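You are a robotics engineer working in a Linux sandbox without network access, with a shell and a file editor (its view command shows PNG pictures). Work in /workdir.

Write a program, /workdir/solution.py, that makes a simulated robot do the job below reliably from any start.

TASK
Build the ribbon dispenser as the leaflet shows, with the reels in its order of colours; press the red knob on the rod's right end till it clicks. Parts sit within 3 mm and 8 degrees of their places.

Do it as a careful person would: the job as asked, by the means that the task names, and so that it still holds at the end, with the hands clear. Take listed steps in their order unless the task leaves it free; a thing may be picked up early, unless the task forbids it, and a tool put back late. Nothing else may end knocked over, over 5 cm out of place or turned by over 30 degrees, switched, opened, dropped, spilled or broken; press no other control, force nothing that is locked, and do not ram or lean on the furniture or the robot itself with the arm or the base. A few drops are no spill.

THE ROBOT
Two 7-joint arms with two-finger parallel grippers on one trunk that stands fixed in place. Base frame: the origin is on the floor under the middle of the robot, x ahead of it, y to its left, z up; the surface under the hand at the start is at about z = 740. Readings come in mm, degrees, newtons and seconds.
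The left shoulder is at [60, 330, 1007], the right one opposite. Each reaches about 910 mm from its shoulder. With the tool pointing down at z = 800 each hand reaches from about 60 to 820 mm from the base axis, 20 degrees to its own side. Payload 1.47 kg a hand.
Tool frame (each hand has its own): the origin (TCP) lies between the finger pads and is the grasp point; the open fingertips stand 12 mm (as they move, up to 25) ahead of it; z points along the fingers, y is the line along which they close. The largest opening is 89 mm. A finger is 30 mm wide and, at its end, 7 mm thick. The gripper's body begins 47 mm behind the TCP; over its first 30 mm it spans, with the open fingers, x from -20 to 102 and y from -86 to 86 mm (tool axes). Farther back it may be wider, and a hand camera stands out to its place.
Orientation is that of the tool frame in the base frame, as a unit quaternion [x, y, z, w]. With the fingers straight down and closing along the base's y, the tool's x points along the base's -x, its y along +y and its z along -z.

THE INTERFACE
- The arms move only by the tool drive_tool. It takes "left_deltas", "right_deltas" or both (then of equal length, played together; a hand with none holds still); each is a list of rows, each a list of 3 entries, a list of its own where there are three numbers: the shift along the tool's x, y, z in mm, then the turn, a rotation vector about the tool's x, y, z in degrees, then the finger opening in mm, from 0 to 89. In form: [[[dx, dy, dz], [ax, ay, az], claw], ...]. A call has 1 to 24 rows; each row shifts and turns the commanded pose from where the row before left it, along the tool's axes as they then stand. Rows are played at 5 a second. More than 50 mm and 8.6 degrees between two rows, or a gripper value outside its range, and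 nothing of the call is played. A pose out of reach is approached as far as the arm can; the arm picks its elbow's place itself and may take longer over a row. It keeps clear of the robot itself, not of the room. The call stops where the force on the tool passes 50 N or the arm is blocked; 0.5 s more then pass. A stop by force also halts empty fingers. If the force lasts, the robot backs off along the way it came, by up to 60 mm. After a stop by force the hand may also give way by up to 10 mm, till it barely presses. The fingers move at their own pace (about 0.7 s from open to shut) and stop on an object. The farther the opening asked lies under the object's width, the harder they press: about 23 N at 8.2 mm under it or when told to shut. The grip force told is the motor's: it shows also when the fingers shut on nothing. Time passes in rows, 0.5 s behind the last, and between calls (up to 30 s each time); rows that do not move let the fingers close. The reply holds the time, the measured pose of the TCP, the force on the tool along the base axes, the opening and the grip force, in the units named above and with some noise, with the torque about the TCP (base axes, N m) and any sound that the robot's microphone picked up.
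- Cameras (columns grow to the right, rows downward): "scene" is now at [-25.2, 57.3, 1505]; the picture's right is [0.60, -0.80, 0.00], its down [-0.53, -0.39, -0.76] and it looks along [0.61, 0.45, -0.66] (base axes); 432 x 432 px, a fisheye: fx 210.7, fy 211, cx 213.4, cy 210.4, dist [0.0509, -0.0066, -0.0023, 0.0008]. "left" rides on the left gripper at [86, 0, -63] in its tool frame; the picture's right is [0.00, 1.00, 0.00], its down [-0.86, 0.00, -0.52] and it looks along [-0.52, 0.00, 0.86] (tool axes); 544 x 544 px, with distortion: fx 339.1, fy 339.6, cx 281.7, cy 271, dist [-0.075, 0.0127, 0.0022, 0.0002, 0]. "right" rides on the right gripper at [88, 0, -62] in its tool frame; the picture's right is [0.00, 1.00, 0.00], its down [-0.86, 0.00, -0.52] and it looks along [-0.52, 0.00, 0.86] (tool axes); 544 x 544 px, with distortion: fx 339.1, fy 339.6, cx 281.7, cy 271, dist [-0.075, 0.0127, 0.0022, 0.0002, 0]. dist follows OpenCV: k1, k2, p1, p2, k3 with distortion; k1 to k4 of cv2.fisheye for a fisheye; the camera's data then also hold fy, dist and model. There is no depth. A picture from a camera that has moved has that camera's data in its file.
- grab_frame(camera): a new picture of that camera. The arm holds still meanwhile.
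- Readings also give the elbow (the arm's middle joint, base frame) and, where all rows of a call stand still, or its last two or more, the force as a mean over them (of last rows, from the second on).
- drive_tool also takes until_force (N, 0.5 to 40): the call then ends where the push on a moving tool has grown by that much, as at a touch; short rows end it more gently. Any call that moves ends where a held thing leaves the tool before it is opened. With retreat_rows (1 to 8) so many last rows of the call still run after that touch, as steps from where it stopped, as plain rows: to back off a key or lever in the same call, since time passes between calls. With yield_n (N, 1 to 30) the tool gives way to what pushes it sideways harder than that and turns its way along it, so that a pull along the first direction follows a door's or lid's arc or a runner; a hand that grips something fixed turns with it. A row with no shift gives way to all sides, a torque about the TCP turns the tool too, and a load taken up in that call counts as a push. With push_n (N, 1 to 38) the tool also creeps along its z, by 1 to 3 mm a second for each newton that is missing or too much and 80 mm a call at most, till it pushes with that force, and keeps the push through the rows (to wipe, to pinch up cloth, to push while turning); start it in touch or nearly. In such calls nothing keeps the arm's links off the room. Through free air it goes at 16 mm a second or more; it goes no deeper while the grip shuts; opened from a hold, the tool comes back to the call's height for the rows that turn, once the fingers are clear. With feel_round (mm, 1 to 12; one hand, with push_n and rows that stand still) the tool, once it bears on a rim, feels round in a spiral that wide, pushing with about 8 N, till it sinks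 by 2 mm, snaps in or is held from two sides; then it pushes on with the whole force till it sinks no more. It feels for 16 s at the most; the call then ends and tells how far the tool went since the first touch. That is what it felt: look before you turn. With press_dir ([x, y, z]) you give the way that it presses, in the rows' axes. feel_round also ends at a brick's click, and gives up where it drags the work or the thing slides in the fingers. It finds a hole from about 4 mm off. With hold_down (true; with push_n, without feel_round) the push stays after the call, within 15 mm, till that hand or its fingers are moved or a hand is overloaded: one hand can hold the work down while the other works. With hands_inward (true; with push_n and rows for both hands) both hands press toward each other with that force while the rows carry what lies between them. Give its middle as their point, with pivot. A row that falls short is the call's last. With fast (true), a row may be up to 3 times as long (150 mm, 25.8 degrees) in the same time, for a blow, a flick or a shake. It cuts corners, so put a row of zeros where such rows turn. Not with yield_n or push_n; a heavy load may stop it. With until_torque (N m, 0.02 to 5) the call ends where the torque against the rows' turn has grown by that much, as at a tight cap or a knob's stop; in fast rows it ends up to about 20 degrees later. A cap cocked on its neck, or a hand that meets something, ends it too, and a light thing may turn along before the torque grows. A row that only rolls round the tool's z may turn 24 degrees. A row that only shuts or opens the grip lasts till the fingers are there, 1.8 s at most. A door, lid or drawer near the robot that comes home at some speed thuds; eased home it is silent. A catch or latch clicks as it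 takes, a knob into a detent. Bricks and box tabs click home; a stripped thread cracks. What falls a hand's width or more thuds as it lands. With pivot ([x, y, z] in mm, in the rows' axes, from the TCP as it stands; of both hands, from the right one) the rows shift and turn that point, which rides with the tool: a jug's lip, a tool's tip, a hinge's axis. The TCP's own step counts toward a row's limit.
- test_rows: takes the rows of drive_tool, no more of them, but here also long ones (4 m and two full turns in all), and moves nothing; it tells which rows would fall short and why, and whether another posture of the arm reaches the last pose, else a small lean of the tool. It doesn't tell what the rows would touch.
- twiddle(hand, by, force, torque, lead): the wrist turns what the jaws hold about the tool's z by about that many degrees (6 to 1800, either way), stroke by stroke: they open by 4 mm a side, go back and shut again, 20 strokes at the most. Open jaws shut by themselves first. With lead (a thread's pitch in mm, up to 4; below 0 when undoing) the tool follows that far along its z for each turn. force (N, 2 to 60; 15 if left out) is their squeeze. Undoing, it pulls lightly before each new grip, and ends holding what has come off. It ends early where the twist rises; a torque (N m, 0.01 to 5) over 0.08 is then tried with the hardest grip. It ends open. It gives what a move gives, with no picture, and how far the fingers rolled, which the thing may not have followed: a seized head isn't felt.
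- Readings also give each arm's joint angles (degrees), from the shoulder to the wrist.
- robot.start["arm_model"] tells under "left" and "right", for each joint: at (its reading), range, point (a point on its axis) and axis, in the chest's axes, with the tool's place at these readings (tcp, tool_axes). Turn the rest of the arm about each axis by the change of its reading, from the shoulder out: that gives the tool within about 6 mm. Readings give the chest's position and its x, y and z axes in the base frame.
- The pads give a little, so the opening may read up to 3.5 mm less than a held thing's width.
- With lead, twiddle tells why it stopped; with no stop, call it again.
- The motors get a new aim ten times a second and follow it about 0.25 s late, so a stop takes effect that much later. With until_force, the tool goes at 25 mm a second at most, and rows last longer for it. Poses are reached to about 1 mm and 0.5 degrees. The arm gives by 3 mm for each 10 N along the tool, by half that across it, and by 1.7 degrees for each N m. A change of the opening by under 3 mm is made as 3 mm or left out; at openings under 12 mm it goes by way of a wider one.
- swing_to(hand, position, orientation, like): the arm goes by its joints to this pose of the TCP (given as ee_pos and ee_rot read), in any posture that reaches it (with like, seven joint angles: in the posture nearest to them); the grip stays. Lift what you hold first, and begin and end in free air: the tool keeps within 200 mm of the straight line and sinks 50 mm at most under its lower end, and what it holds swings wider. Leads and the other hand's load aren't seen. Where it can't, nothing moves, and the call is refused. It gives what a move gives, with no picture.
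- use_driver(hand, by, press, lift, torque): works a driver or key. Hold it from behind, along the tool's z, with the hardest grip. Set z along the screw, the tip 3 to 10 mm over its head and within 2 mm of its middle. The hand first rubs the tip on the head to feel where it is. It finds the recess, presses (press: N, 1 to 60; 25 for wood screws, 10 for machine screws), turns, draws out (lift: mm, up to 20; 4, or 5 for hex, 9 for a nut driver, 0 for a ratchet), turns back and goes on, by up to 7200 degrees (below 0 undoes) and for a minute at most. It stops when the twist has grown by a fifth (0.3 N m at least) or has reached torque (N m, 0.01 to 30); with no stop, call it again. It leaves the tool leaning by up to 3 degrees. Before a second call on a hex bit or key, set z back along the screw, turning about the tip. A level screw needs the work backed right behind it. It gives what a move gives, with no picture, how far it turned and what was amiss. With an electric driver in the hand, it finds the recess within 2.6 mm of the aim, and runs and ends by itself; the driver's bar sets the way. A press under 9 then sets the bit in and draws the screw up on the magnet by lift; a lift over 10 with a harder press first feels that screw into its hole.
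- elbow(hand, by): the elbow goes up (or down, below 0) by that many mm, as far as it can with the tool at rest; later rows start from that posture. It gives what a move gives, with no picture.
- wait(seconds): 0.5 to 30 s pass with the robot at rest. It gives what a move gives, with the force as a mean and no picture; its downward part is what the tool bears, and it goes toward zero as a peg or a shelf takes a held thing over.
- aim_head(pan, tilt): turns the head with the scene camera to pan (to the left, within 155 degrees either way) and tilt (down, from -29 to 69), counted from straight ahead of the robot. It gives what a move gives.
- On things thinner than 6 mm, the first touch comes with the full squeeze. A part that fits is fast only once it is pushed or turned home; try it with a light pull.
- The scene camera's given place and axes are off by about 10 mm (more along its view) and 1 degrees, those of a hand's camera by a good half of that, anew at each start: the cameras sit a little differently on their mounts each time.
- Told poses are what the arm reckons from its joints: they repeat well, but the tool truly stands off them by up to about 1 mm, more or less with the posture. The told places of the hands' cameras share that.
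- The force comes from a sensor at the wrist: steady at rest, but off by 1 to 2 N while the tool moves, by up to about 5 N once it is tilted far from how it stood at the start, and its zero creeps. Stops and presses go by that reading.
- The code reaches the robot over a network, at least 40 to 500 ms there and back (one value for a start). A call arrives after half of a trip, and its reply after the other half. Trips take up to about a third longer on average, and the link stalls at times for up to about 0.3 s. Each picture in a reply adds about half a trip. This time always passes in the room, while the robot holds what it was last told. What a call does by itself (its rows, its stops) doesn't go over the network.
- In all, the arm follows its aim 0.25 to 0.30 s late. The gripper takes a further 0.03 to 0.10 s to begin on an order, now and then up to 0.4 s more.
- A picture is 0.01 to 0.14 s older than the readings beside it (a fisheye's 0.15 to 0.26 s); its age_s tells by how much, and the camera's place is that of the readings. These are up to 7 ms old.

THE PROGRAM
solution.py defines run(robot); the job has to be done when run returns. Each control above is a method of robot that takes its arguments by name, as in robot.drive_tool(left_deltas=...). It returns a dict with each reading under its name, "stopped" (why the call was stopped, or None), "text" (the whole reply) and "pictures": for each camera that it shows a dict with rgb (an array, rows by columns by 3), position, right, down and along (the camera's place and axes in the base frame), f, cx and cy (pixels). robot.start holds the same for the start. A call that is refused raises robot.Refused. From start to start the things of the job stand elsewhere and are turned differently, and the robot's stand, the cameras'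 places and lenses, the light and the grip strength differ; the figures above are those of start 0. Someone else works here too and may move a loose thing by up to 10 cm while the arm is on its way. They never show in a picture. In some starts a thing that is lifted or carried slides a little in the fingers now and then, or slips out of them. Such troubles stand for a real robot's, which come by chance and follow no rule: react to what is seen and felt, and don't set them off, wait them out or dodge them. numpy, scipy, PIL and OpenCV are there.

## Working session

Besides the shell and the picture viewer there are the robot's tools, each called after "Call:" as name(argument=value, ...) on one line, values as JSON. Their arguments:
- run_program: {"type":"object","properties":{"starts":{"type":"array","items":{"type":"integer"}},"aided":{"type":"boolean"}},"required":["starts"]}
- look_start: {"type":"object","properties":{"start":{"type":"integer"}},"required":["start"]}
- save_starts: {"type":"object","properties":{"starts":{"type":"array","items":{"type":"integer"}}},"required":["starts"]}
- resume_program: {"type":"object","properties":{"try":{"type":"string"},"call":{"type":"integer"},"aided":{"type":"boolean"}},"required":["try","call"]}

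Start 0 reads:
t: 0.0
left_ee_pos: [271.3, 670.4, 1031.4]
left_ee_rot: [0.0, 1.0, 0.0, 0.0]
left_force: [0.0, 0.0, 0.0]
left_moment: [0.0, 0.0, 0.0]
left_gripper_width: 88.7
left_finger_force: 0.0
left_joint angles: [-38.6, -15.9, -17.3, 121.9, -4.9, 73.3, 126.1]
left_elbow: [25.0, 322.0, 1303.1]
right_ee_pos: [388.3, -49.5, 1085.3]
right_ee_rot: [-0.002, 1.0, 0.0, 0.001]
right_force: [0.0, 0.0, 0.0]
right_moment: [0.0, 0.0, 0.0]
right_gripper_width: 88.7
right_finger_force: 0.0
right_joint angles: [36.5, -9.1, 3.7, 107.4, 0.5, 81.7, -140.1]
right_elbow: [61.9, -324.0, 1304.7]
chest position: [0.1, -0.2, 1007.0]
chest axes: [[1.0, 0.0, 0.0], [0.0, 1.0, 0.0], [0.0, 0.0, 1.0]]
head pan, tilt: [36.7, 40.9]
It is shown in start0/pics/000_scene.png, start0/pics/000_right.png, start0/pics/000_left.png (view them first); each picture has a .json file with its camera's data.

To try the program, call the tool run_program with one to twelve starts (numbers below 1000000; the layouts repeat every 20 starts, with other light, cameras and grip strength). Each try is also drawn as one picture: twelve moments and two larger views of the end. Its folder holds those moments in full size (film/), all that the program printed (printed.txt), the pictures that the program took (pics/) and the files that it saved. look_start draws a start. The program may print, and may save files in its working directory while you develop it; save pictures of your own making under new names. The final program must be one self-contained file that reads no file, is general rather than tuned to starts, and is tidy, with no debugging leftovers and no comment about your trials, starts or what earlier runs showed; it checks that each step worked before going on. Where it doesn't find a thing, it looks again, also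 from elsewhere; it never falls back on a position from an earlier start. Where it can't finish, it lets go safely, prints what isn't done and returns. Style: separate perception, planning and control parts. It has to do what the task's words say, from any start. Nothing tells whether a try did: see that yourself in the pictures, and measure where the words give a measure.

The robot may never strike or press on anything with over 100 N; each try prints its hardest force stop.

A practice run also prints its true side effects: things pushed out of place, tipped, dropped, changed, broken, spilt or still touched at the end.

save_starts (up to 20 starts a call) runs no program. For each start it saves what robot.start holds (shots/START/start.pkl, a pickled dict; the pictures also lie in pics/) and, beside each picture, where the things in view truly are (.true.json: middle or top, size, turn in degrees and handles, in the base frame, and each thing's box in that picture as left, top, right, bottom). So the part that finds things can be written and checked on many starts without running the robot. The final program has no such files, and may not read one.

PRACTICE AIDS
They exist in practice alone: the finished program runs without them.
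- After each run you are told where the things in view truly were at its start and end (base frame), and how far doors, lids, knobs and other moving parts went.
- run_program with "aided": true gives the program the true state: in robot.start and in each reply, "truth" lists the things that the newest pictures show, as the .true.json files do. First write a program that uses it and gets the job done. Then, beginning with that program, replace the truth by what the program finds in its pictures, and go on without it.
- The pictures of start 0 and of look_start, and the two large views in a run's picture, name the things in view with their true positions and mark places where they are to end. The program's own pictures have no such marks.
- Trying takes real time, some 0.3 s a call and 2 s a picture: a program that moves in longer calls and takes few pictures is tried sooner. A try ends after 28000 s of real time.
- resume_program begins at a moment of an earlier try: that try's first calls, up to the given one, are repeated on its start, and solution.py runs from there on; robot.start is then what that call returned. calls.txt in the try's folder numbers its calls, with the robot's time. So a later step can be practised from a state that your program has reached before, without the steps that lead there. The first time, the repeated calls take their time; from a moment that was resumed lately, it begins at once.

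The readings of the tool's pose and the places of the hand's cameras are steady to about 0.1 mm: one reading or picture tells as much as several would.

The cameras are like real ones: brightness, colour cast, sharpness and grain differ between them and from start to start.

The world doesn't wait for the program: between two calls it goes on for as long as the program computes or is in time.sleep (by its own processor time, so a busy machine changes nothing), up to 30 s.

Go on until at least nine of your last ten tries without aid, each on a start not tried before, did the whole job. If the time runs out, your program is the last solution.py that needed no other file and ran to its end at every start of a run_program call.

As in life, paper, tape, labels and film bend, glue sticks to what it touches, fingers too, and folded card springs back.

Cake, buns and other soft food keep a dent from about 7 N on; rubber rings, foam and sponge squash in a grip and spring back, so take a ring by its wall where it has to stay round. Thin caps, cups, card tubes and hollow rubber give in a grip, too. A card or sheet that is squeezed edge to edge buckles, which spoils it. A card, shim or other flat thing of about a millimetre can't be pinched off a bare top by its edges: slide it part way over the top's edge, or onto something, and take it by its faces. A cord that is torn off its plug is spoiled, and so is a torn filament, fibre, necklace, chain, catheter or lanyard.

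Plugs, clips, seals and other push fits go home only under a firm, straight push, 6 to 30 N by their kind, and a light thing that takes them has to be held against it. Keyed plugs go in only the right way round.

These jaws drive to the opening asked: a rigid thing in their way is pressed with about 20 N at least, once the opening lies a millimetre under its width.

```bash
cd /workdir; ls -laR . | head -50; for f in start0/pics/*.json; do echo $f; cat $f; echo; done; nproc; free -g; python3 -c "import cv2, scipy, numpy, sys; print(cv2.__version__, scipy.__version__, numpy.__version__, sys.version)"
```

```text
.:
total 16
drwxr-xr-x  4 agent agent 4096 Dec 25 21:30 .
drwxr-xr-x 22 root  root  4096 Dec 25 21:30 ..
drwxr-xr-x  2 agent agent 4096 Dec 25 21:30 pics
drwxr-xr-x  3 agent agent 4096 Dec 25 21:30 start0

./pics:
total 8
drwxr-xr-x 2 agent agent 4096 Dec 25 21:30 .
drwxr-xr-x 4 agent agent 4096 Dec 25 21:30 ..

./start0:
total 12
drwxr-xr-x 3 agent agent 4096 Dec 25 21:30 .
drwxr-xr-x 4 agent agent 4096 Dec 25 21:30 ..
drwxr-xr-x 2 agent agent 4096 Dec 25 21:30 pics

./start0/pics:
total 1164
drwxr-xr-x 2 agent agent   4096 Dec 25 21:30 .
drwxr-xr-x 3 agent agent   4096 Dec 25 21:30 ..
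-rw-r--r-- 1 agent agent    271 Jan  1  1970 000_left.json
-rw-r--r-- 1 agent agent 395877 Jan  1  1970 000_left.png
-rw-r--r-- 1 agent agent    270 Jan  1  1970 000_right.json
-rw-r--r-- 1 agent agent 456890 Jan  1  1970 000_right.png
-rw-r--r-- 1 agent agent    271 Jan  1  1970 000_scene.json
-rw-r--r-- 1 agent agent 313221 Jan  1  1970 000_scene.png
start0/pics/000_left.json
{"position": [186.0, 670.1, 1095.1], "right": [-0.0006, 1.0, 0.0012], "down": [0.8572, -0.0001, 0.5151], "along": [0.5151, 0.0013, -0.8572], "f": 339.1, "cx": 281.7, "cy": 271.0, "fy": 339.6, "dist": [-0.075, 0.0127, 0.0022, 0.0002, 0], "model": "radial", "age_s": 0.022}
start0/pics/000_right.json
{"position": [301.3, -49.9, 1146.9], "right": [-0.0034, 1.0, 0.0011], "down": [0.8565, 0.0025, 0.5161], "along": [0.5161, 0.0027, -0.8565], "f": 339.1, "cx": 281.7, "cy": 271.0, "fy": 339.6, "dist": [-0.075, 0.0127, 0.0022, 0.0002, 0], "model": "radial", "age_s": 0.039}
start0/pics/000_scene.json
{"position": [-25.2, 57.3, 1505.0], "right": [0.5974, -0.802, 0.0], "down": [-0.5253, -0.3913, -0.7556], "along": [0.6059, 0.4514, -0.6551], "f": 210.7, "cx": 213.4, "cy": 210.4, "fy": 211.0, "dist": [0.0509, -0.0066, -0.0023, 0.0008], "model": "fisheye", "age_s": 0.221}
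2
               total        used        free      shared  buff/cache   available
Mem:               3           0           3           0           0           3
Swap:              0           0           0
4.12.0 1.16.1 2.3.5 3.13.15 (main, Aug  5 2026, 12:25:43) [GCC 15.3.0]
```

View /workdir/start0/pics/000_scene.png

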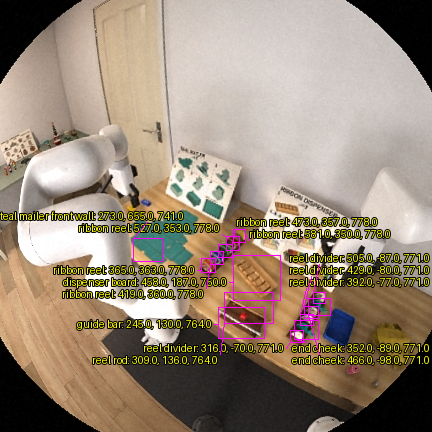

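View /workdir/start0/pics/000_right.png

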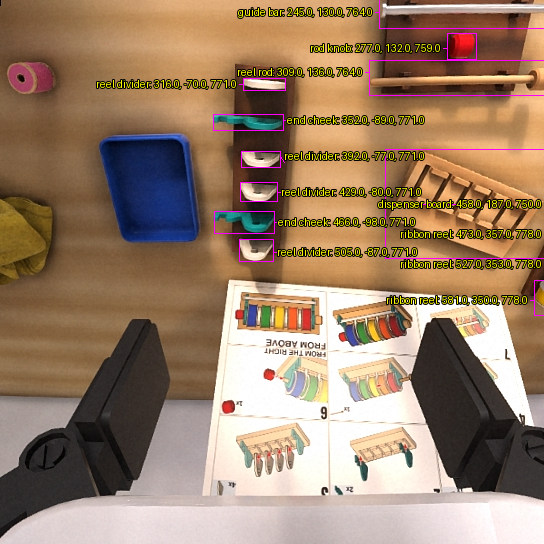

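View /workdir/start0/pics/000_left.png

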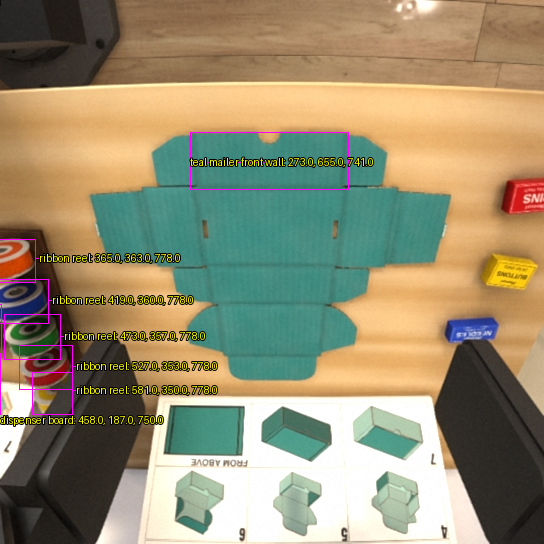

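Call:
save_starts(starts=[0,1,2,3,4,5,6,7,8,9,10,11,12,13,14,15,16,17,18,19])

```text
shots/0: start.pkl, pics/000_scene.true.json, pics/000_right.true.json, pics/000_left.true.json
shots/1: start.pkl, pics/000_scene.true.json, pics/000_right.true.json, pics/000_left.true.json
shots/2: start.pkl, pics/000_scene.true.json, pics/000_right.true.json, pics/000_left.true.json
shots/3: start.pkl, pics/000_scene.true.json, pics/000_right.true.json, pics/000_left.true.json
shots/4: start.pkl, pics/000_scene.true.json, pics/000_right.true.json, pics/000_left.true.json
shots/5: start.pkl, pics/000_scene.true.json, pics/000_right.true.json, pics/000_left.true.json
shots/6: start.pkl, pics/000_scene.true.json, pics/000_right.true.json, pics/000_left.true.json
shots/7: start.pkl, pics/000_scene.true.json, pics/000_right.true.json, pics/000_left.true.json
shots/8: start.pkl, pics/000_scene.true.json, pics/000_right.true.json, pics/000_left.true.json
shots/9: start.pkl, pics/000_scene.true.json, pics/000_right.true.json, pics/000_left.true.json
shots/10: start.pkl, pics/000_scene.true.json, pics/000_right.true.json, pics/000_left.true.json
shots/11: start.pkl, pics/000_scene.true.json, pics/000_right.true.json, pics/000_left.true.json
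shots/12: start.pkl, pics/000_scene.true.json, pics/000_right.true.json, pics/000_left.true.json
shots/13: start.pkl, pics/000_scene.true.json, pics/000_right.true.json, pics/000_left.true.json
shots/14: start.pkl, pics/000_scene.true.json, pics/000_right.true.json, pics/000_left.true.json
shots/15: start.pkl, pics/000_scene.true.json, pics/000_right.true.json, pics/000_left.true.json
shots/16: start.pkl, pics/000_scene.true.json, pics/000_right.true.json, pics/000_left.true.json
shots/17: start.pkl, pics/000_scene.true.json, pics/000_right.true.json, pics/000_left.true.json
shots/18: start.pkl, pics/000_scene.true.json, pics/000_right.true.json, pics/000_left.true.json
shots/19: start.pkl, pics/000_scene.true.json, pics/000_right.true.json, pics/000_left.true.json
```

```bash
cd /workdir; ls shots/0 shots/0/pics; cat shots/0/pics/000_scene.true.json; echo; cat shots/0/pics/000_right.true.json; echo; python3 -c "
import pickle
d=pickle.load(open('shots/0/start.pkl','rb'))
for k,v in d.items():
    if k=='pictures':
        for c,p in v.items(): print(c,{a:(b if a!='rgb' else b.shape) for a,b in p.items()})
    else: print(k,repr(v))
"
```

```text
shots/0:
pics
start.pkl

shots/0/pics:
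000_left.json
000_left.png
000_left.true.json
000_right.json
000_right.png
000_right.true.json
000_scene.json
000_scene.png
000_scene.true.json
{"time_s": 0.0, "things": [{"name": "dispenser board", "centre": [458.0, 187.0, 750.0], "size": [184.0, 90.0, 21.0], "yaw": 71.0, "tilt": 0, "foot_top_z": [740.0, 761.0], "box": [233, 255, 280, 300]}, {"name": "end cheek", "centre": [352.0, -89.0, 771.0], "size": [6.0, 74.0, 54.0], "yaw": -5.0, "tilt": 0, "foot_top_z": [744.0, 798.0], "box": [294, 320, 318, 339]}, {"name": "reel divider", "centre": [316.0, -70.0, 771.0], "size": [6.0, 44.0, 54.0], "yaw": -5.0, "tilt": 0, "foot_top_z": [744.0, 798.0], "box": [290, 330, 303, 342]}, {"name": "reel divider", "centre": [392.0, -77.0, 771.0], "size": [6.0, 44.0, 54.0], "yaw": -5.0, "tilt": 0, "foot_top_z": [744.0, 798.0], "box": [300, 314, 313, 325]}, {"name": "reel divider", "centre": [429.0, -80.0, 771.0], "size": [6.0, 44.0, 54.0], "yaw": -5.0, "tilt": 0, "foot_top_z": [744.0, 798.0], "box": [304, 306, 318, 318]}, {"name": "reel divider", "centre": [505.0, -87.0, 771.0], "size": [6.0, 44.0, 54.0], "yaw": -5.0, "tilt": 0, "foot_top_z": [744.0, 798.0], "box": [313, 292, 325, 303]}, {"name": "end cheek", "centre": [466.0, -98.0, 771.0], "size": [6.0, 74.0, 54.0], "yaw": -5.0, "tilt": 0, "foot_top_z": [744.0, 798.0], "box": [308, 298, 330, 315]}, {"name": "ribbon reel", "centre": [527.0, 353.0, 778.0], "size": [56.0, 56.0, 22.0], "yaw": -3.0, "tilt": 90, "foot_top_z": [750.0, 806.0], "box": [226, 236, 239, 250]}, {"name": "ribbon reel", "centre": [365.0, 363.0, 778.0], "size": [56.0, 56.0, 22.0], "yaw": 177.0, "tilt": 90, "foot_top_z": [750.0, 806.0], "box": [201, 258, 215, 272]}, {"name": "ribbon reel", "centre": [581.0, 350.0, 778.0], "size": [56.0, 56.0, 22.0], "yaw": 176.0, "tilt":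 90, "foot_top_z": [750.0, 806.0], "box": [233, 229, 245, 242]}, {"name": "ribbon reel", "centre": [473.0, 357.0, 778.0], "size": [56.0, 56.0, 22.0], "yaw": 176.0, "tilt": 90, "foot_top_z": [750.0, 806.0], "box": [218, 244, 232, 257]}, {"name": "ribbon reel", "centre": [419.0, 360.0, 778.0], "size": [56.0, 56.0, 22.0], "yaw": 176.0, "tilt": 90, "foot_top_z": [750.0, 806.0], "box": [210, 251, 223, 264]}, {"name": "reel rod", "centre": [309.0, 136.0, 764.0], "size": [22.0, 21.0, 193.0], "yaw": -177.0, "tilt": 90, "foot_top_z": [751.0, 777.0], "box": [224, 292, 273, 323]}, {"name": "guide bar", "centre": [245.0, 130.0, 764.0], "size": [13.0, 13.0, 173.0], "yaw": -177.0, "tilt": 90, "foot_top_z": [756.0, 772.0], "box": [218, 307, 264, 338]}, {"name": "rod knob", "centre": [277.0, 132.0, 759.0], "size": [22.0, 22.0, 19.0], "yaw": -177.0, "tilt": 90, "foot_top_z": [747.0, 771.0]}, {"name": "teal mailer front wall", "centre": [273.0, 655.0, 741.0], "moves": "turns", "axis": [0.0, 1.0, 0.0], "pivot": [301.0, 655.0, 741.0], "now": 0.0, "shut_open": [90.0, 0.0], "box": [133, 238, 162, 261]}]}
{"time_s": 0.0, "things": [{"name": "dispenser board", "centre": [458.0, 187.0, 750.0], "size": [184.0, 90.0, 21.0], "yaw": 71.0, "tilt": 0, "foot_top_z": [740.0, 761.0], "box": [385, 149, 544, 258]}, {"name": "end cheek", "centre": [352.0, -89.0, 771.0], "size": [6.0, 74.0, 54.0], "yaw": -5.0, "tilt": 0, "foot_top_z": [744.0, 798.0], "box": [213, 114, 283, 130]}, {"name": "reel divider", "centre": [316.0, -70.0, 771.0], "size": [6.0, 44.0, 54.0], "yaw": -5.0, "tilt": 0, "foot_top_z": [744.0, 798.0], "box": [243, 78, 285, 90]}, {"name": "reel divider", "centre": [392.0, -77.0, 771.0], "size": [6.0, 44.0, 54.0], "yaw": -5.0, "tilt": 0, "foot_top_z": [744.0, 798.0], "box": [241, 151, 280, 167]},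 {"name": "reel divider", "centre": [429.0, -80.0, 771.0], "size": [6.0, 44.0, 54.0], "yaw": -5.0, "tilt": 0, "foot_top_z": [744.0, 798.0], "box": [240, 182, 277, 201]}, {"name": "reel divider", "centre": [505.0, -87.0, 771.0], "size": [6.0, 44.0, 54.0], "yaw": -5.0, "tilt": 0, "foot_top_z": [744.0, 798.0], "box": [239, 239, 273, 261]}, {"name": "end cheek", "centre": [466.0, -98.0, 771.0], "size": [6.0, 74.0, 54.0], "yaw": -5.0, "tilt": 0, "foot_top_z": [744.0, 798.0], "box": [214, 211, 274, 233]}, {"name": "ribbon reel", "centre": [527.0, 353.0, 778.0], "size": [56.0, 56.0, 22.0], "yaw": -3.0, "tilt": 90, "foot_top_z": [750.0, 806.0], "box": [550, 249, 575, 281]}, {"name": "ribbon reel", "centre": [365.0, 363.0, 778.0], "size": [56.0, 56.0, 22.0], "yaw": 177.0, "tilt": 90, "foot_top_z": [750.0, 806.0]}, {"name": "ribbon reel", "centre": [581.0, 350.0, 778.0], "size": [56.0, 56.0, 22.0], "yaw": 176.0, "tilt": 90, "foot_top_z": [750.0, 806.0], "box": [534, 280, 575, 315]}, {"name": "ribbon reel", "centre": [473.0, 357.0, 778.0], "size": [56.0, 56.0, 22.0], "yaw": 176.0, "tilt": 90, "foot_top_z": [750.0, 806.0], "box": [567, 219, 575, 237]}, {"name": "ribbon reel", "centre": [419.0, 360.0, 778.0], "size": [56.0, 56.0, 22.0], "yaw": 176.0, "tilt": 90, "foot_top_z": [750.0, 806.0]}, {"name": "reel rod", "centre": [309.0, 136.0, 764.0], "size": [22.0, 21.0, 193.0], "yaw": -177.0, "tilt": 90, "foot_top_z": [751.0, 777.0], "box": [369, 60, 554, 95]}, {"name": "guide bar", "centre": [245.0, 130.0, 764.0], "size": [13.0, 13.0, 173.0], "yaw": -177.0, "tilt": 90, "foot_top_z": [756.0, 772.0], "box": [379, -9, 560, 28]}, {"name": "rod knob", "centre": [277.0, 132.0, 759.0], "size": [22.0, 22.0, 19.0], "yaw": -177.0, "tilt": 90, "foot_top_z": [747.0, 771.0], "box": [447, 33, 476, 59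]}, {"name": "teal mailer front wall", "centre": [273.0, 655.0, 741.0], "moves": "turns", "axis": [0.0, 1.0, 0.0], "pivot": [301.0, 655.0, 741.0], "now": 0.0, "shut_open": [90.0, 0.0]}]}
stopped None
text 't: 0.0\nleft_ee_pos: [271.3, 670.4, 1031.4]\nleft_ee_rot: [0.0, 1.0, 0.0, 0.0]\nleft_force: [0.0, 0.0, 0.0]\nleft_moment: [0.0, 0.0, 0.0]\nleft_gripper_width: 88.7\nleft_finger_force: 0.0\nleft_joint angles: [-38.6, -15.9, -17.3, 121.9, -4.9, 73.3, 126.1]\nleft_elbow: [25.0, 322.0, 1303.1]\nright_ee_pos: [388.3, -49.5, 1085.3]\nright_ee_rot: [-0.002, 1.0, 0.0, 0.001]\nright_force: [0.0, 0.0, 0.0]\nright_moment: [0.0, 0.0, 0.0]\nright_gripper_width: 88.7\nright_finger_force: 0.0\nright_joint angles: [36.5, -9.1, 3.7, 107.4, 0.5, 81.7, -140.1]\nright_elbow: [61.9, -324.0, 1304.7]\nchest position: [0.1, -0.2, 1007.0]\nchest axes: [[1.0, 0.0, 0.0], [0.0, 1.0, 0.0], [0.0, 0.0, 1.0]]\nhead pan, tilt: [36.7, 40.9]'
t 0.0
left_ee_pos [271.3, 670.4, 1031.4]
left_ee_rot [0.0, 1.0, 0.0, 0.0]
left_force [0.0, 0.0, 0.0]
left_moment [0.0, 0.0, 0.0]
left_gripper_width 88.7
left_finger_force 0.0
left_joint angles [-38.6, -15.9, -17.3, 121.9, -4.9, 73.3, 126.1]
left_elbow [25.0, 322.0, 1303.1]
right_ee_pos [388.3, -49.5, 1085.3]
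right_ee_rot [-0.002, 1.0, 0.0, 0.001]
right_force [0.0, 0.0, 0.0]
right_moment [0.0, 0.0, 0.0]
right_gripper_width 88.7
right_finger_force 0.0
right_joint angles [36.5, -9.1, 3.7, 107.4, 0.5, 81.7, -140.1]
right_elbow [61.9, -324.0, 1304.7]
chest position [0.1, -0.2, 1007.0]
chest axes [[1.0, 0.0, 0.0], [0.0, 1.0, 0.0], [0.0, 0.0, 1.0]]
head pan, tilt [36.7, 40.9]
scene {'position': array([ -25.2,   57.3, 1505. ]), 'right': array([ 0.5974, -0.802 ,  0.    ]), 'down': array([-0.5253, -0.3913, -0.7556]), 'along': array([ 0.6059,  0.4514, -0.6551]), 'f': 210.7, 'cx': 213.4, 'cy': 210.4, 'fy': 211.0, 'dist': array([ 0.0509, -0.0066, -0.0023,  0.0008]), 'model': 'fisheye', 'age_s': 0.221, 'rgb': (432, 432, 3)}
right {'position': array([ 301.3,  -49.9, 1146.9]), 'right': array([-0.0034,  1.    ,  0.0011]), 'down': array([0.8565, 0.0025, 0.5161]), 'along': array([ 0.5161,  0.0027, -0.8565]), 'f': 339.1, 'cx': 281.7, 'cy': 271.0, 'fy': 339.6, 'dist': array([-0.075 ,  0.0127,  0.0022,  0.0002,  0.    ]), 'model': 'radial', 'age_s': 0.039, 'rgb': (544, 544, 3)}
left {'position': array([ 186. ,  670.1, 1095.1]), 'right': array([-6.0e-04,  1.0e+00,  1.2e-03]), 'down': array([ 8.572e-01, -1.000e-04,  5.151e-01]), 'along': array([ 0.5151,  0.0013, -0.8572]), 'f': 339.1, 'cx': 281.7, 'cy': 271.0, 'fy': 339.6, 'dist': array([-0.075 ,  0.0127,  0.0022,  0.0002,  0.    ]), 'model': 'radial', 'age_s': 0.022, 'rgb': (544, 544, 3)}
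arm_model {'left': {'at': [-38.59, -15.88, -17.31, 121.91, -4.86, 73.33, 126.12], 'range': [[-175.0, 175.0], [-116.0, 118.0], [-175.0, 175.0], [-3.0, 181.0], [-175.0, 175.0], [-95.0, 178.0], [-175.0, 175.0]], 'point': [[60.0, 330.0, 0.0], [60.0, 330.0, 0.0], [-2.7, 280.0, 281.8], [25.3, 322.3, 295.5], [226.4, 609.1, 271.3], [226.4, 609.1, 271.3], [271.3, 670.5, 174.3]], 'axis': [[0.0, 0.0, -1.0], [-0.6238, 0.7816, 0.0], [0.2139, 0.1707, -0.9618], [-0.8192, 0.5677, -0.0814], [-0.5648, -0.7739, 0.2866], [-0.8078, 0.5894, -0.0003], [-0.0003, 0.0, 1.0]], 'slides': [False, False, False, False, False, False, False], 'tcp': [271.3, 670.5, 24.5], 'tool_axes': [[-1.0, 0.0, -0.0003], [0.0, 1.0, 0.0], [0.0003, 0.0, -1.0]]}, 'right': {'at': [36.49, -9.12, 3.67, 107.38, 0.54, 81.67, -140.13], 'range': [[-175.0, 175.0], [-116.0, 118.0], [-175.0, 175.0], [-3.0, 181.0], [-175.0, 175.0], [-95.0, 178.0], [-175.0, 175.0]], 'point': [[60.0, -330.0, 0.0], [60.0, -330.0, 0.0], [22.7, -357.6, 289.3], [62.3, -324.1, 297.6], [329.8, -98.4, 325.0], [329.8, -98.4, 325.0], [388.1, -49.5, 228.0]], 'axis': [[0.0, 0.0, 1.0], [-0.5947, 0.804, 0.0], [-0.1274, -0.0942, 0.9874], [-0.6442, 0.7648, -0.0101], [0.7578, 0.6364, -0.144], [-0.6432, 0.7657, -0.0007], [0.0011, 0.0, -1.0]], 'slides': [False, False, False, False, False, False, False], 'tcp': [388.3, -49.5, 78.2], 'tool_axes': [[-1.0, -0.0027, -0.0011], [-0.0027, 1.0, 0.0], [0.0011, 0.0, -1.0]]}}
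```

```bash
cd /workdir; python3 -c "
from PIL import Image
ims=[Image.open(f'shots/{i}/pics/000_scene.png') for i in range(20)]
print([im.size for im in ims])
for k in range(2):
    W=Image.new('RGB',(432*4,432*3))
    for i,im in enumerate(ims[k*12:k*12+12]):
        W.paste(im.resize((432,432)),((i%4)*432,(i//4)*432))
    W.save(f'pics/scenes{k}.png')
"
```

```text
[(432, 432), (432, 432), (432, 432), (432, 432), (432, 432), (432, 432), (432, 432), (432, 432), (432, 432), (432, 432), (432, 432), (432, 432), (432, 432), (432, 432), (432, 432), (432, 432), (432, 432), (432, 432), (432, 432), (432, 432)]
```

View /workdir/pics/scenes0.png

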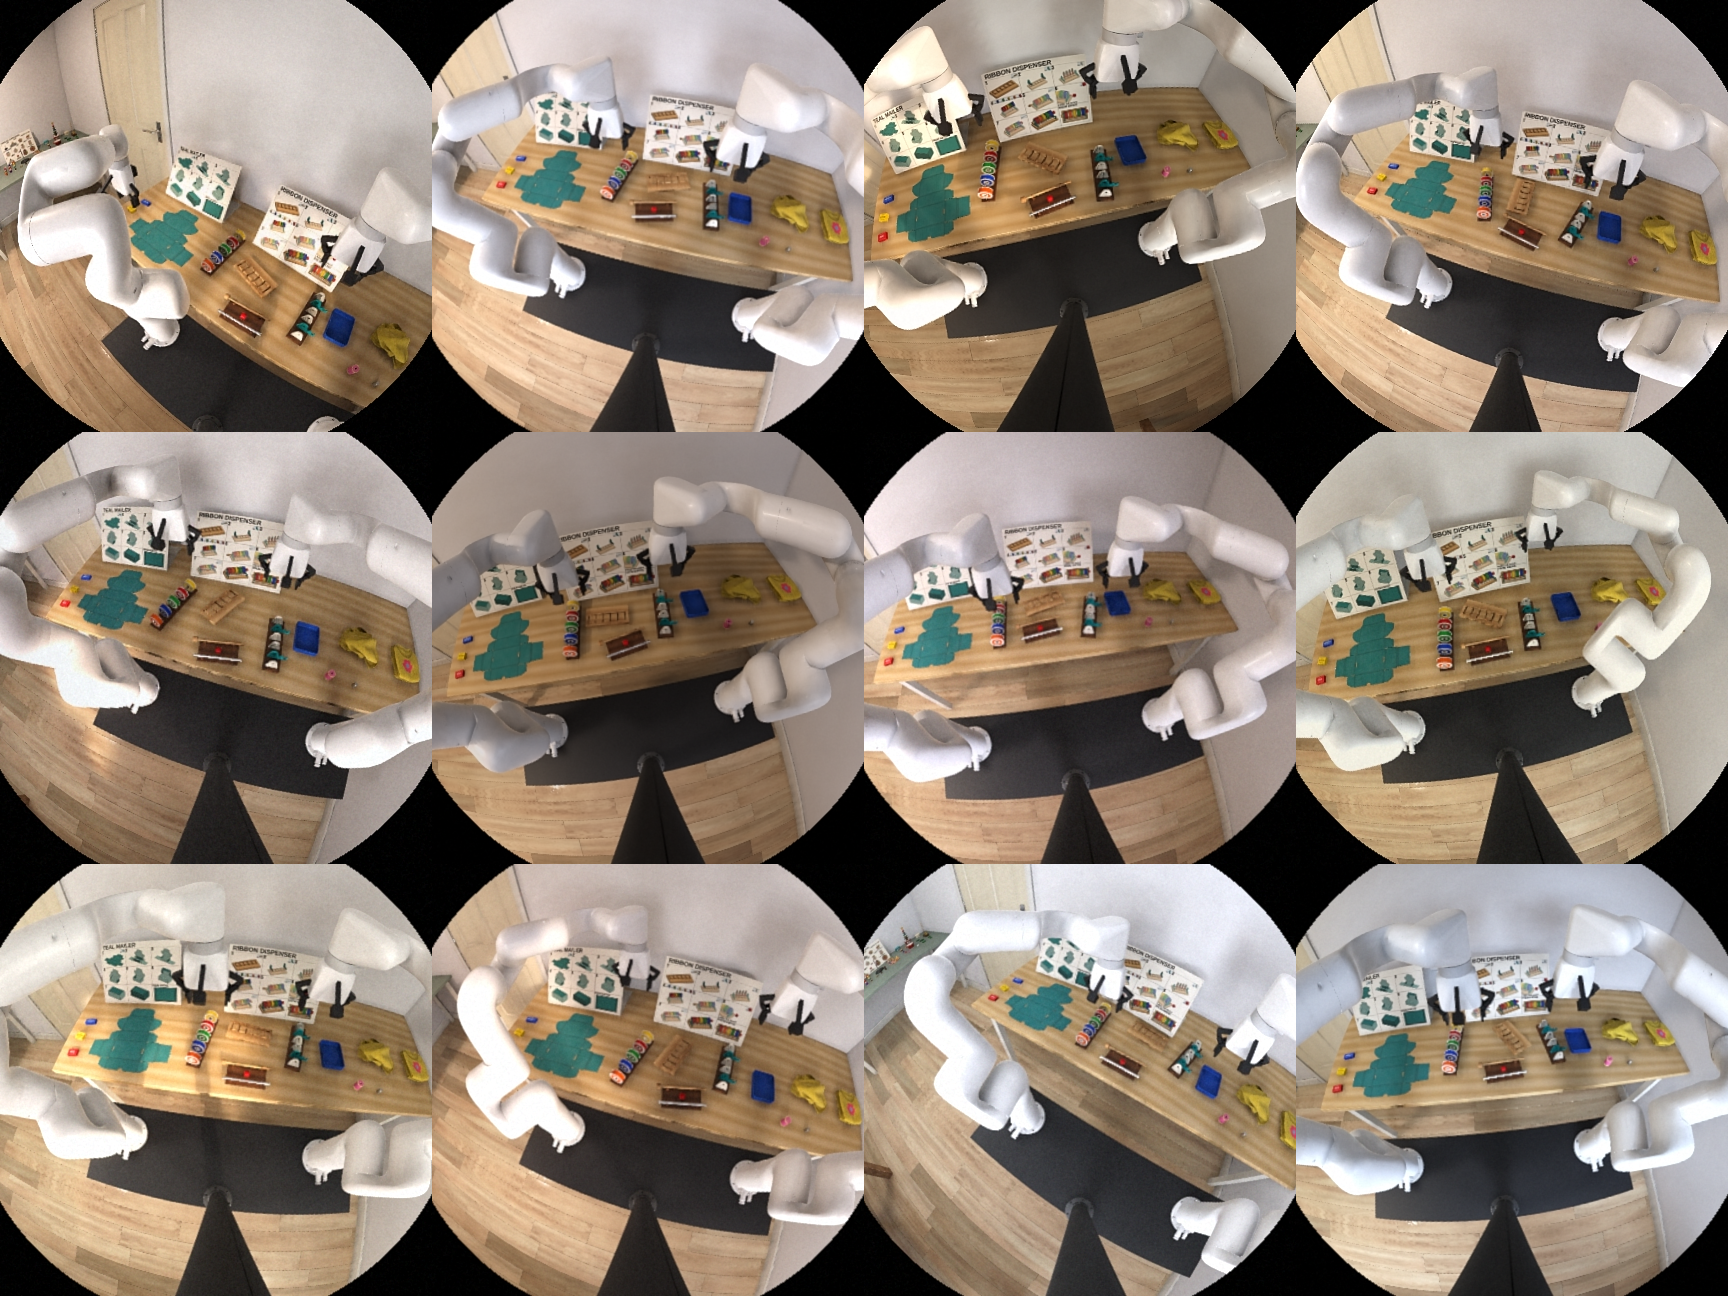

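```bash
cd /workdir; python3 -c "
import json,pickle
for i in range(20):
    d=pickle.load(open(f'shots/{i}/start.pkl','rb'))
    T={}
    for c in ['scene']:
        T=json.load(open(f'shots/{i}/pics/000_{c}.true.json'))['things']
    print('==',i,d['left_ee_pos'],d['right_ee_pos'],d['head pan, tilt'],d['chest position'])
    s=''
    for t in T:
        s+=' | %s %s %s'%(t['name'].split()[-1],[int(x) for x in t['centre']],t.get('yaw'))
    print(s)
"
```

```text
== 0 [271.3, 670.4, 1031.4] [388.3, -49.5, 1085.3] [36.7, 40.9] [0.1, -0.2, 1007.0]
 | board [458, 187, 750] 71.0 | cheek [352, -89, 771] -5.0 | divider [316, -70, 771] -5.0 | divider [392, -77, 771] -5.0 | divider [429, -80, 771] -5.0 | divider [505, -87, 771] -5.0 | cheek [466, -98, 771] -5.0 | reel [527, 353, 778] -3.0 | reel [365, 363, 778] 177.0 | reel [581, 350, 778] 176.0 | reel [473, 357, 778] 176.0 | reel [419, 360, 778] 176.0 | rod [309, 136, 764] -177.0 | bar [245, 130, 764] -177.0 | knob [277, 132, 759] -177.0 | wall [273, 655, 741] None
== 1 [446.5, 252.7, 1021.6] [375.7, -112.0, 1073.8] [15.1, 60.6] [0.1, -0.1, 1006.9]
 | board [543, 64, 750] -71.0 | cheek [414, -155, 771] 6.0 | divider [375, -144, 771] 6.0 | divider [450, -136, 771] 6.0 | divider [488, -131, 771] 6.0 | divider [563, -123, 771] 6.0 | cheek [527, -142, 771] 6.0 | reel [571, 263, 778] -10.0 | reel [412, 292, 778] 170.0 | reel [625, 254, 778] 170.0 | reel [518, 273, 778] 170.0 | reel [465, 282, 778] 170.0 | rod [417, 101, 764] -166.0 | bar [356, 83, 764] -166.0 | knob [387, 90, 759] -166.0 | holder [518, 273, 747] -10.0
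== 2 [424.3, 185.3, 1059.6] [406.3, -220.6, 1088.0] [-13.9, 68.8] [-0.2, 0.1, 1007.3]
 | board [480, -6, 750] 52.0 | cheek [293, -220, 771] -9.0 | divider [257, -199, 771] -9.0 | divider [333, -211, 771] -9.0 | divider [370, -217, 771] -9.0 | divider [445, -228, 771] -9.0 | cheek [405, -237, 771] -9.0 | reel [520, 202, 778] -10.0 | reel [360, 229, 778] 170.0 | reel [573, 193, 778] 170.0 | reel [467, 211, 778] 170.0 | reel [414, 220, 778] 170.0 | rod [320, 5, 764] -170.0 | bar [257, -9, 764] -170.0 | knob [289, -3, 759] -170.0 | holder [467, 211, 747] -10.0
== 3 [478.9, 248.7, 1018.8] [373.7, -116.1, 1086.1] [17.6, 55.5] [0.0, 0.1, 1007.0]
 | board [534, 140, 750] -179.0 | cheek [406, -115, 771] -19.0 | divider [375, -88, 771] -19.0 | divider [447, -113, 771] -19.0 | divider [483, -125, 771] -19.0 | divider [555, -149, 771] -19.0 | cheek [514, -151, 771] -19.0 | reel [541, 306, 778] 17.0 | reel [386, 258, 778] -163.0 | reel [593, 322, 778] -163.0 | reel [490, 290, 778] -163.0 | reel [438, 274, 778] -163.0 | rod [388, 86, 764] 168.0 | bar [325, 97, 764] 168.0 | knob [356, 90, 759] 168.0 | holder [490, 290, 747] 17.0
== 4 [442.2, 298.9, 1052.2] [461.1, -38.5, 993.2] [17.5, 62.7] [-0.1, -0.0, 1007.0]
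 | board [490, 156, 750] -28.0 | cheek [316, -102, 771] 3.0 | divider [277, -90, 771] 3.0 | divider [353, -85, 771] 3.0 | divider [391, -83, 771] 3.0 | divider [466, -79, 771] 3.0 | cheek [429, -96, 771] 3.0 | reel [479, 335, 778] -17.0 | reel [325, 384, 778] 163.0 | reel [531, 319, 778] 162.0 | reel [428, 351, 778] 163.0 | reel [376, 368, 778] 163.0 | rod [311, 121, 764] -170.0 | bar [248, 107, 764] -170.0 | knob [280, 113, 759] -170.0 | holder [372, -84, 747] 3.0
== 5 [435.6, 156.7, 997.2] [436.7, -153.6, 1024.8] [-11.2, 62.8] [-0.2, -0.1, 1007.0]
 | board [496, 69, 750] 84.0 | cheek [400, -172, 771] -6.0 | divider [364, -153, 771] -6.0 | divider [440, -161, 771] -6.0 | divider [478, -166, 771] -6.0 | divider [553, -174, 771] -6.0 | cheek [514, -185, 771] -6.0 | reel [508, 214, 778] -4.0 | reel [347, 226, 778] 176.0 | reel [562, 210, 778] 176.0 | reel [455, 218, 778] 176.0 | reel [401, 222, 778] 176.0 | rod [381, 17, 764] -170.0 | bar [319, 2, 764] -170.0 | knob [350, 8, 759] -169.0 | holder [455, 218, 747] -4.0
== 6 [439.9, 143.2, 1005.9] [458.2, -240.9, 1006.6] [-9.7, 57.9] [0.1, 0.1, 1007.0]
 | board [645, 24, 750] -74.0 | cheek [475, -171, 771] -15.0 | divider [442, -147, 771] -15.0 | divider [515, -166, 771] -15.0 | divider [552, -176, 771] -15.0 | divider [625, -196, 771] -15.0 | cheek [585, -201, 771] -15.0 | reel [616, 226, 778] 0.0 | reel [454, 227, 778] 180.0 | reel [670, 226, 778] 180.0 | reel [562, 226, 778] 180.0 | reel [508, 227, 778] 180.0 | rod [526, 56, 764] -172.0 | bar [463, 44, 764] -172.0 | knob [495, 48, 759] -172.0 | holder [534, -171, 747] -15.0
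== 7 [444.7, 126.6, 1004.4] [568.8, -244.8, 979.9] [-12.3, 63.2] [-0.0, -0.1, 1007.1]
 | board [470, -11, 750] 60.0 | cheek [320, -192, 771] -6.0 | divider [284, -173, 771] -6.0 | divider [360, -180, 771] -6.0 | divider [398, -184, 771] -6.0 | divider [473, -192, 771] -6.0 | cheek [434, -203, 771] -6.0 | reel [431, 149, 778] -4.0 | reel [269, 161, 778] 176.0 | reel [485, 145, 778] 176.0 | reel [377, 153, 778] 176.0 | reel [323, 157, 778] 176.0 | rod [332, 0, 764] -178.0 | bar [268, -5, 764] -178.0 | knob [300, -4, 759] -178.0 | holder [377, 153, 747] -4.0
== 8 [380.6, 90.5, 1071.3] [412.3, -210.4, 1058.1] [8.1, 63.3] [-0.1, 0.1, 1006.9]
 | board [539, -49, 750] -99.0 | cheek [440, -252, 771] -11.0 | divider [406, -230, 771] -11.0 | divider [480, -245, 771] -11.0 | divider [518, -252, 771] -11.0 | divider [592, -267, 771] -11.0 | cheek [552, -275, 771] -11.0 | reel [529, 128, 778] -10.0 | reel [369, 156, 778] 170.0 | reel [582, 119, 778] 170.0 | reel [476, 137, 778] 170.0 | reel [423, 146, 778] 170.0 | rod [372, -47, 764] 178.0 | bar [308, -48, 764] 178.0 | knob [340, -49, 759] 178.0 | holder [499, -249, 747] -11.0
== 9 [565.7, 226.4, 993.6] [434.8, -234.5, 1088.1] [16.5, 61.4] [0.1, 0.1, 1006.7]
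 | board [479, 35, 750] 161.0 | cheek [414, -195, 771] -5.0 | divider [377, -177, 771] -5.0 | divider [453, -184, 771] -5.0 | divider [491, -187, 771] -5.0 | divider [567, -194, 771] -5.0 | cheek [527, -205, 771] -5.0 | reel [455, 178, 778] -14.0 | reel [297, 217, 778] 166.0 | reel [507, 164, 778] 166.0 | reel [402, 191, 778] 166.0 | reel [350, 204, 778] 166.0 | rod [328, -25, 764] -168.0 | bar [266, -41, 764] -168.0 | knob [297, -34, 759] -168.0 | holder [402, 191, 747] -14.0
== 10 [465.1, 272.1, 999.4] [438.0, -150.2, 1049.9] [33.3, 58.9] [0.0, -0.1, 1006.9]
 | board [652, 121, 750] -95.0 | cheek [577, -79, 771] -14.0 | divider [544, -55, 771] -14.0 | divider [618, -74, 771] -14.0 | divider [655, -83, 771] -14.0 | divider [728, -101, 771] -14.0 | cheek [688, -107, 771] -14.0 | reel [607, 354, 778] 3.0 | reel [445, 345, 778] -177.0 | reel [661, 357, 778] -177.0 | reel [553, 351, 778] -177.0 | reel [499, 348, 778] -177.0 | rod [481, 157, 764] -180.0 | bar [417, 154, 764] -180.0 | knob [449, 154, 759] -180.0 | holder [553, 351, 747] 3.0
== 11 [388.0, 53.7, 1080.3] [400.5, -231.1, 1087.9] [-6.1, 59.7] [0.0, -0.0, 1007.1]
 | board [588, -108, 750] 28.0 | cheek [482, -301, 771] 7.0 | divider [442, -291, 771] 7.0 | divider [518, -282, 771] 7.0 | divider [555, -277, 771] 7.0 | divider [631, -267, 771] 7.0 | cheek [595, -287, 771] 7.0 | reel [595, 146, 778] -7.0 | reel [435, 166, 778] 173.0 | reel [649, 139, 778] 173.0 | reel [542, 152, 778] 173.0 | reel [488, 159, 778] 173.0 | rod [443, -49, 764] -175.0 | bar [380, -57, 764] -175.0 | knob [411, -54, 759] -175.0 | holder [411, -54, 752] -85.0
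== 12 [406.8, 220.6, 1072.2] [439.6, -144.6, 1036.8] [36.3, 68.8] [0.1, -0.0, 1007.1]
 | board [543, 75, 750] -79.0 | cheek [452, -154, 771] 22.0 | divider [411, -155, 771] 22.0 | divider [482, -126, 771] 22.0 | divider [517, -112, 771] 22.0 | divider [588, -84, 771] 22.0 | cheek [558, -112, 771] 22.0 | reel [529, 277, 778] -5.0 | reel [368, 291, 778] 175.0 | reel [583, 272, 778] 175.0 | reel [475, 282, 778] 175.0 | reel [422, 286, 778] 175.0 | rod [420, 105, 764] 175.0 | bar [356, 108, 764] 175.0 | knob [388, 105, 759] 175.0 | holder [499, -119, 747] 22.0
== 13 [431.7, 167.8, 1070.2] [371.4, -124.3, 1086.7] [-9.0, 62.6] [-0.0, -0.1, 1006.9]
 | board [503, 47, 750] -88.0 | cheek [380, -161, 771] -7.0 | divider [344, -141, 771] -7.0 | divider [420, -150, 771] -7.0 | divider [457, -155, 771] -7.0 | divider [533, -164, 771] -7.0 | cheek [493, -175, 771] -7.0 | reel [448, 234, 778] 7.0 | reel [287, 215, 778] -173.0 | reel [502, 240, 778] -173.0 | reel [395, 228, 778] -173.0 | reel [341, 221, 778] -173.0 | rod [325, 13, 764] -165.0 | bar [264, -7, 764] -165.0 | knob [295, 2, 759] -165.0 | holder [395, 228, 747] 7.0
== 14 [455.4, 84.0, 1022.7] [469.5, -298.5, 999.6] [-13.1, 56.9] [0.0, -0.1, 1006.9]
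 | board [496, -43, 750] 178.0 | cheek [313, -229, 771] -2.0 | divider [275, -213, 771] -2.0 | divider [351, -215, 771] -2.0 | divider [389, -216, 771] -2.0 | divider [465, -219, 771] -2.0 | cheek [427, -233, 771] -2.0 | reel [465, 170, 778] 2.0 | reel [303, 163, 778] -178.0 | reel [519, 172, 778] -178.0 | reel [411, 168, 778] -178.0 | reel [357, 165, 778] -178.0 | rod [333, -4, 764] -159.0 | bar [274, -30, 764] -159.0 | knob [304, -19, 759] -159.0 | tray [432, -360, 754] 0.0
== 15 [406.4, 221.5, 1071.9] [444.9, -127.5, 978.7] [14.0, 52.1] [-0.2, 0.1, 1006.8]
 | board [623, 115, 750] -79.0 | cheek [523, -106, 771] 8.0 | divider [484, -96, 771] 8.0 | divider [559, -86, 771] 8.0 | divider [597, -80, 771] 8.0 | divider [672, -70, 771] 8.0 | cheek [636, -90, 771] 8.0 | reel [639, 296, 778] 3.0 | reel [478, 286, 778] -177.0 | reel [693, 299, 778] -177.0 | reel [585, 292, 778] -177.0 | reel [531, 289, 778] -177.0 | rod [515, 94, 764] 170.0 | bar [452, 102, 764] 170.0 | knob [483, 96, 759] 171.0 | holder [578, -83, 747] 8.0
== 16 [485.3, 388.4, 1043.4] [386.5, -62.6, 1058.8] [-3.8, 60.5] [0.1, 0.1, 1006.9]
 | board [473, 139, 750] -76.0 | cheek [362, -103, 771] -2.0 | divider [324, -86, 771] -2.0 | divider [400, -89, 771] -2.0 | divider [438, -91, 771] -2.0 | divider [514, -94, 771] -2.0 | cheek [476, -107, 771] -2.0 | reel [495, 296, 778] -1.0 | reel [333, 300, 778] 179.0 | reel [549, 294, 778] 179.0 | reel [441, 297, 778] 179.0 | reel [387, 298, 778] 179.0 | rod [343, 112, 764] 171.0 | bar [279, 119, 764] 171.0 | knob [311, 114, 759] 171.0 | holder [419, -90, 747] -2.0
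== 17 [410.6, 213.2, 1054.8] [429.6, -171.8, 1022.6] [16.8, 37.7] [-0.1, 0.1, 1006.9]
 | board [639, 86, 750] -80.0 | cheek [465, -148, 771] -21.0 | divider [435, -120, 771] -21.0 | divider [506, -148, 771] -21.0 | divider [541, -162, 771] -21.0 | divider [612, -190, 771] -21.0 | cheek [571, -190, 771] -21.0 | reel [636, 259, 778] 5.0 | reel [474, 246, 778] -175.0 | reel [690, 263, 778] -175.0 | reel [582, 255, 778] -175.0 | reel [528, 250, 778] -175.0 | rod [478, 79, 764] 151.0 | bar [421, 107, 764] 151.0 | knob [449, 92, 759] 151.0 | holder [524, -155, 747] -21.0
== 18 [411.9, 211.5, 1054.5] [447.9, -204.8, 1085.3] [8.5, 46.6] [0.1, 0.1, 1007.0]
 | board [528, 0, 750] -88.0 | cheek [427, -196, 771] 9.0 | divider [388, -186, 771] 9.0 | divider [463, -175, 771] 9.0 | divider [500, -169, 771] 9.0 | divider [575, -158, 771] 9.0 | cheek [540, -178, 771] 9.0 | reel [612, 232, 778] 3.0 | reel [450, 223, 778] -177.0 | reel [666, 235, 778] -177.0 | reel [558, 229, 778] -177.0 | reel [504, 226, 778] -177.0 | rod [442, 39, 764] -174.0 | bar [378, 30, 764] -174.0 | knob [410, 33, 759] -174.0 | holder [481, -172, 747] 9.0
== 19 [440.0, 268.1, 994.2] [496.0, -84.1, 987.0] [-8.6, 40.6] [-0.2, -0.3, 1007.1]
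 | board [581, 134, 750] -179.0 | cheek [441, -108, 771] 14.0 | divider [400, -102, 771] 14.0 | divider [474, -84, 771] 14.0 | divider [511, -75, 771] 14.0 | divider [585, -57, 771] 14.0 | cheek [551, -81, 771] 14.0 | reel [538, 367, 778] 29.0 | reel [397, 289, 778] -151.0 | reel [586, 394, 778] -151.0 | reel [491, 341, 778] -151.0 | reel [444, 315, 778] -151.0 | rod [432, 116, 764] -168.0 | bar [370, 100, 764] -168.0 | knob [401, 106, 759] -168.0 | holder [492, -80, 747] 14.0
```

```bash
mkdir -p /workdir/dev && cd /workdir && cat > dev/base.py <<'EOF'
import numpy as np, cv2, pickle, json
from scipy.spatial.transform import Rotation as Rot
def unit(v):
    v=np.asarray(v,float); return v/np.linalg.norm(v)
def Rz(a): return Rot.from_euler('z',a,degrees=True).as_matrix()
def Ry(a): return Rot.from_euler('y',a,degrees=True).as_matrix()
def Rx(a): return Rot.from_euler('x',a,degrees=True).as_matrix()
DOWN=np.diag([-1.,1.,-1.])
class Bot:
    def __init__(s,robot):
        s.r=robot; s.last=robot.start; s.claw={h:89. for h in('left','right')}
        for h in s.claw: s.claw[h]=min(89.,robot.start[h+'_gripper_width'])
        s.n=0
    def pose(s,h):
        return np.array(s.last[h+'_ee_pos'],float),Rot.from_quat(s.last[h+'_ee_rot']).as_matrix()
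    def rows(s,h,targets,step=45,astep=8,claw=None,start=None):
        p,R=start if start is not None else s.pose(h); out=[]
        c=s.claw[h] if claw is None else claw
        for q,Q in targets:
            q=np.asarray(q,float)
            rv=Rot.from_matrix(R.T@Q).as_rotvec(degrees=True)
            n=max(1,int(np.ceil(max(np.linalg.norm(q-p)/step,np.linalg.norm(rv)/astep))))
            d=(q-p)/n; dR=Rot.from_rotvec(rv/n,degrees=True).as_matrix()
            for i in range(n):
                out.append([(R.T@d).tolist(),(rv/n).tolist(),float(c)]); R=R@dR
            p=q
        return out
    def go(s,h,p,R,claw=None,step=45,astep=8,**kw):
        if claw is not None: s.claw[h]=claw
        rows=s.rows(h,[(p,R)],step,astep)
        for i in range(0,len(rows),24):
            s.last=s.r.drive_tool(**{h+'_deltas':rows[i:i+24]},**kw)
            if s.last['stopped']: print('stopped',s.last['stopped']); break
        return s.last
    def pic(s,c,name=None):
        s.last=s.r.grab_frame(camera=c)
        p=s.last['pictures'][c]
        if name:
            pickle.dump(dict(pic=p,reply={k:v for k,v in s.last.items() if k!='pictures'}),open(name+'.pkl','wb'))
        return p
CAM=np.array([87.,0,-62.5]); CAMZ=unit([-0.515,0,0.857])
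def look_pose(target,dist,yaw=0,pitch=0):
    """tool pose whose camera looks at target; pitch 0 = camera straight down, >0 = looking forward"""
    R=Rz(yaw)@Ry(31-pitch)@DOWN
    return np.asarray(target,float)-R@CAMZ*dist-R@CAM,R
EOF
cat dev/base.py > solution.py; cat >> solution.py <<'EOF'
def run(robot):
    b=Bot(robot)
    print(robot.start.keys())
    print(robot.start.get('truth'))
    h='right'
    views=[([640,40,820],330,0,55),([640,40,820],230,0,55),([600,90,790],150,0,50),([600,-10,790],150,0,50),([650,90,860],150,0,55),([650,-10,860],150,0,55),
      ([458,187,750],230,0,20),([458,187,750],200,-19,35),([400,-85,770],170,-5,50),([330,-80,770],170,-5,60),([277,132,760],220,0,15)]
    for i,(t,d,y,pt) in enumerate(views):
        p,R=look_pose(t,d,y,pt)
        if i>=6:
            q,Q=b.pose(h); b.go(h,[q[0]-30,q[1],max(q[2],930)],Q)
        r=b.go(h,p,R)
        print(i,p,r['text'])
        b.pic(h,f'v{i}')
    print(b.last['text'], b.last.keys())
EOF
python3 -c "
exec(open('/workdir/dev/base.py').read())
for t,d,y,pt in [([640,40,820],330,0,55),([640,40,820],230,0,55),([600,90,790],150,0,50),([600,-10,790],150,0,50),([650,90,860],150,0,55),([650,-10,860],150,0,55),([458,187,750],230,0,20),([458,187,750],200,-19,35),([400,-85,770],170,-5,50),([330,-80,770],170,-5,60),([277,132,760],220,0,15)]:
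    p,R=look_pose(t,d,y,pt); print(p.round(), R[:,2].round(2), (R@CAMZ).round(2))
import pickle
d=pickle.load(open('/workdir/shots/0/start.pkl','rb'))
from PIL import Image
Image.fromarray(d['pictures']['scene']['rgb'][150:340,220:380]).resize((960,1140),Image.BICUBIC).save('/workdir/pics/a.png')
"
```

```text
[475.  40. 988.] [ 0.41  0.   -0.91] [ 0.82  0.   -0.57]
[556.  40. 930.] [ 0.41  0.   -0.91] [ 0.82  0.   -0.57]
[588.  90. 856.] [ 0.33  0.   -0.95] [ 0.77  0.   -0.64]
[588. -10. 856.] [ 0.33  0.   -0.95] [ 0.77  0.   -0.64]
[632.  90. 924.] [ 0.41  0.   -0.91] [ 0.82  0.   -0.57]
[632. -10. 924.] [ 0.41  0.   -0.91] [ 0.82  0.   -0.57]
[453. 187. 888.] [-0.19  0.   -0.98] [ 0.34  0.   -0.94]
[436. 195. 858.] [ 0.07 -0.02 -1.  ] [ 0.54 -0.19 -0.82]
[372. -83. 848.] [ 0.32 -0.03 -0.95] [ 0.76 -0.07 -0.64]
[289. -76. 843.] [ 0.48 -0.04 -0.87] [ 0.86 -0.08 -0.5 ]
[286. 132. 888.] [-0.28  0.   -0.96] [ 0.26  0.   -0.97]
```

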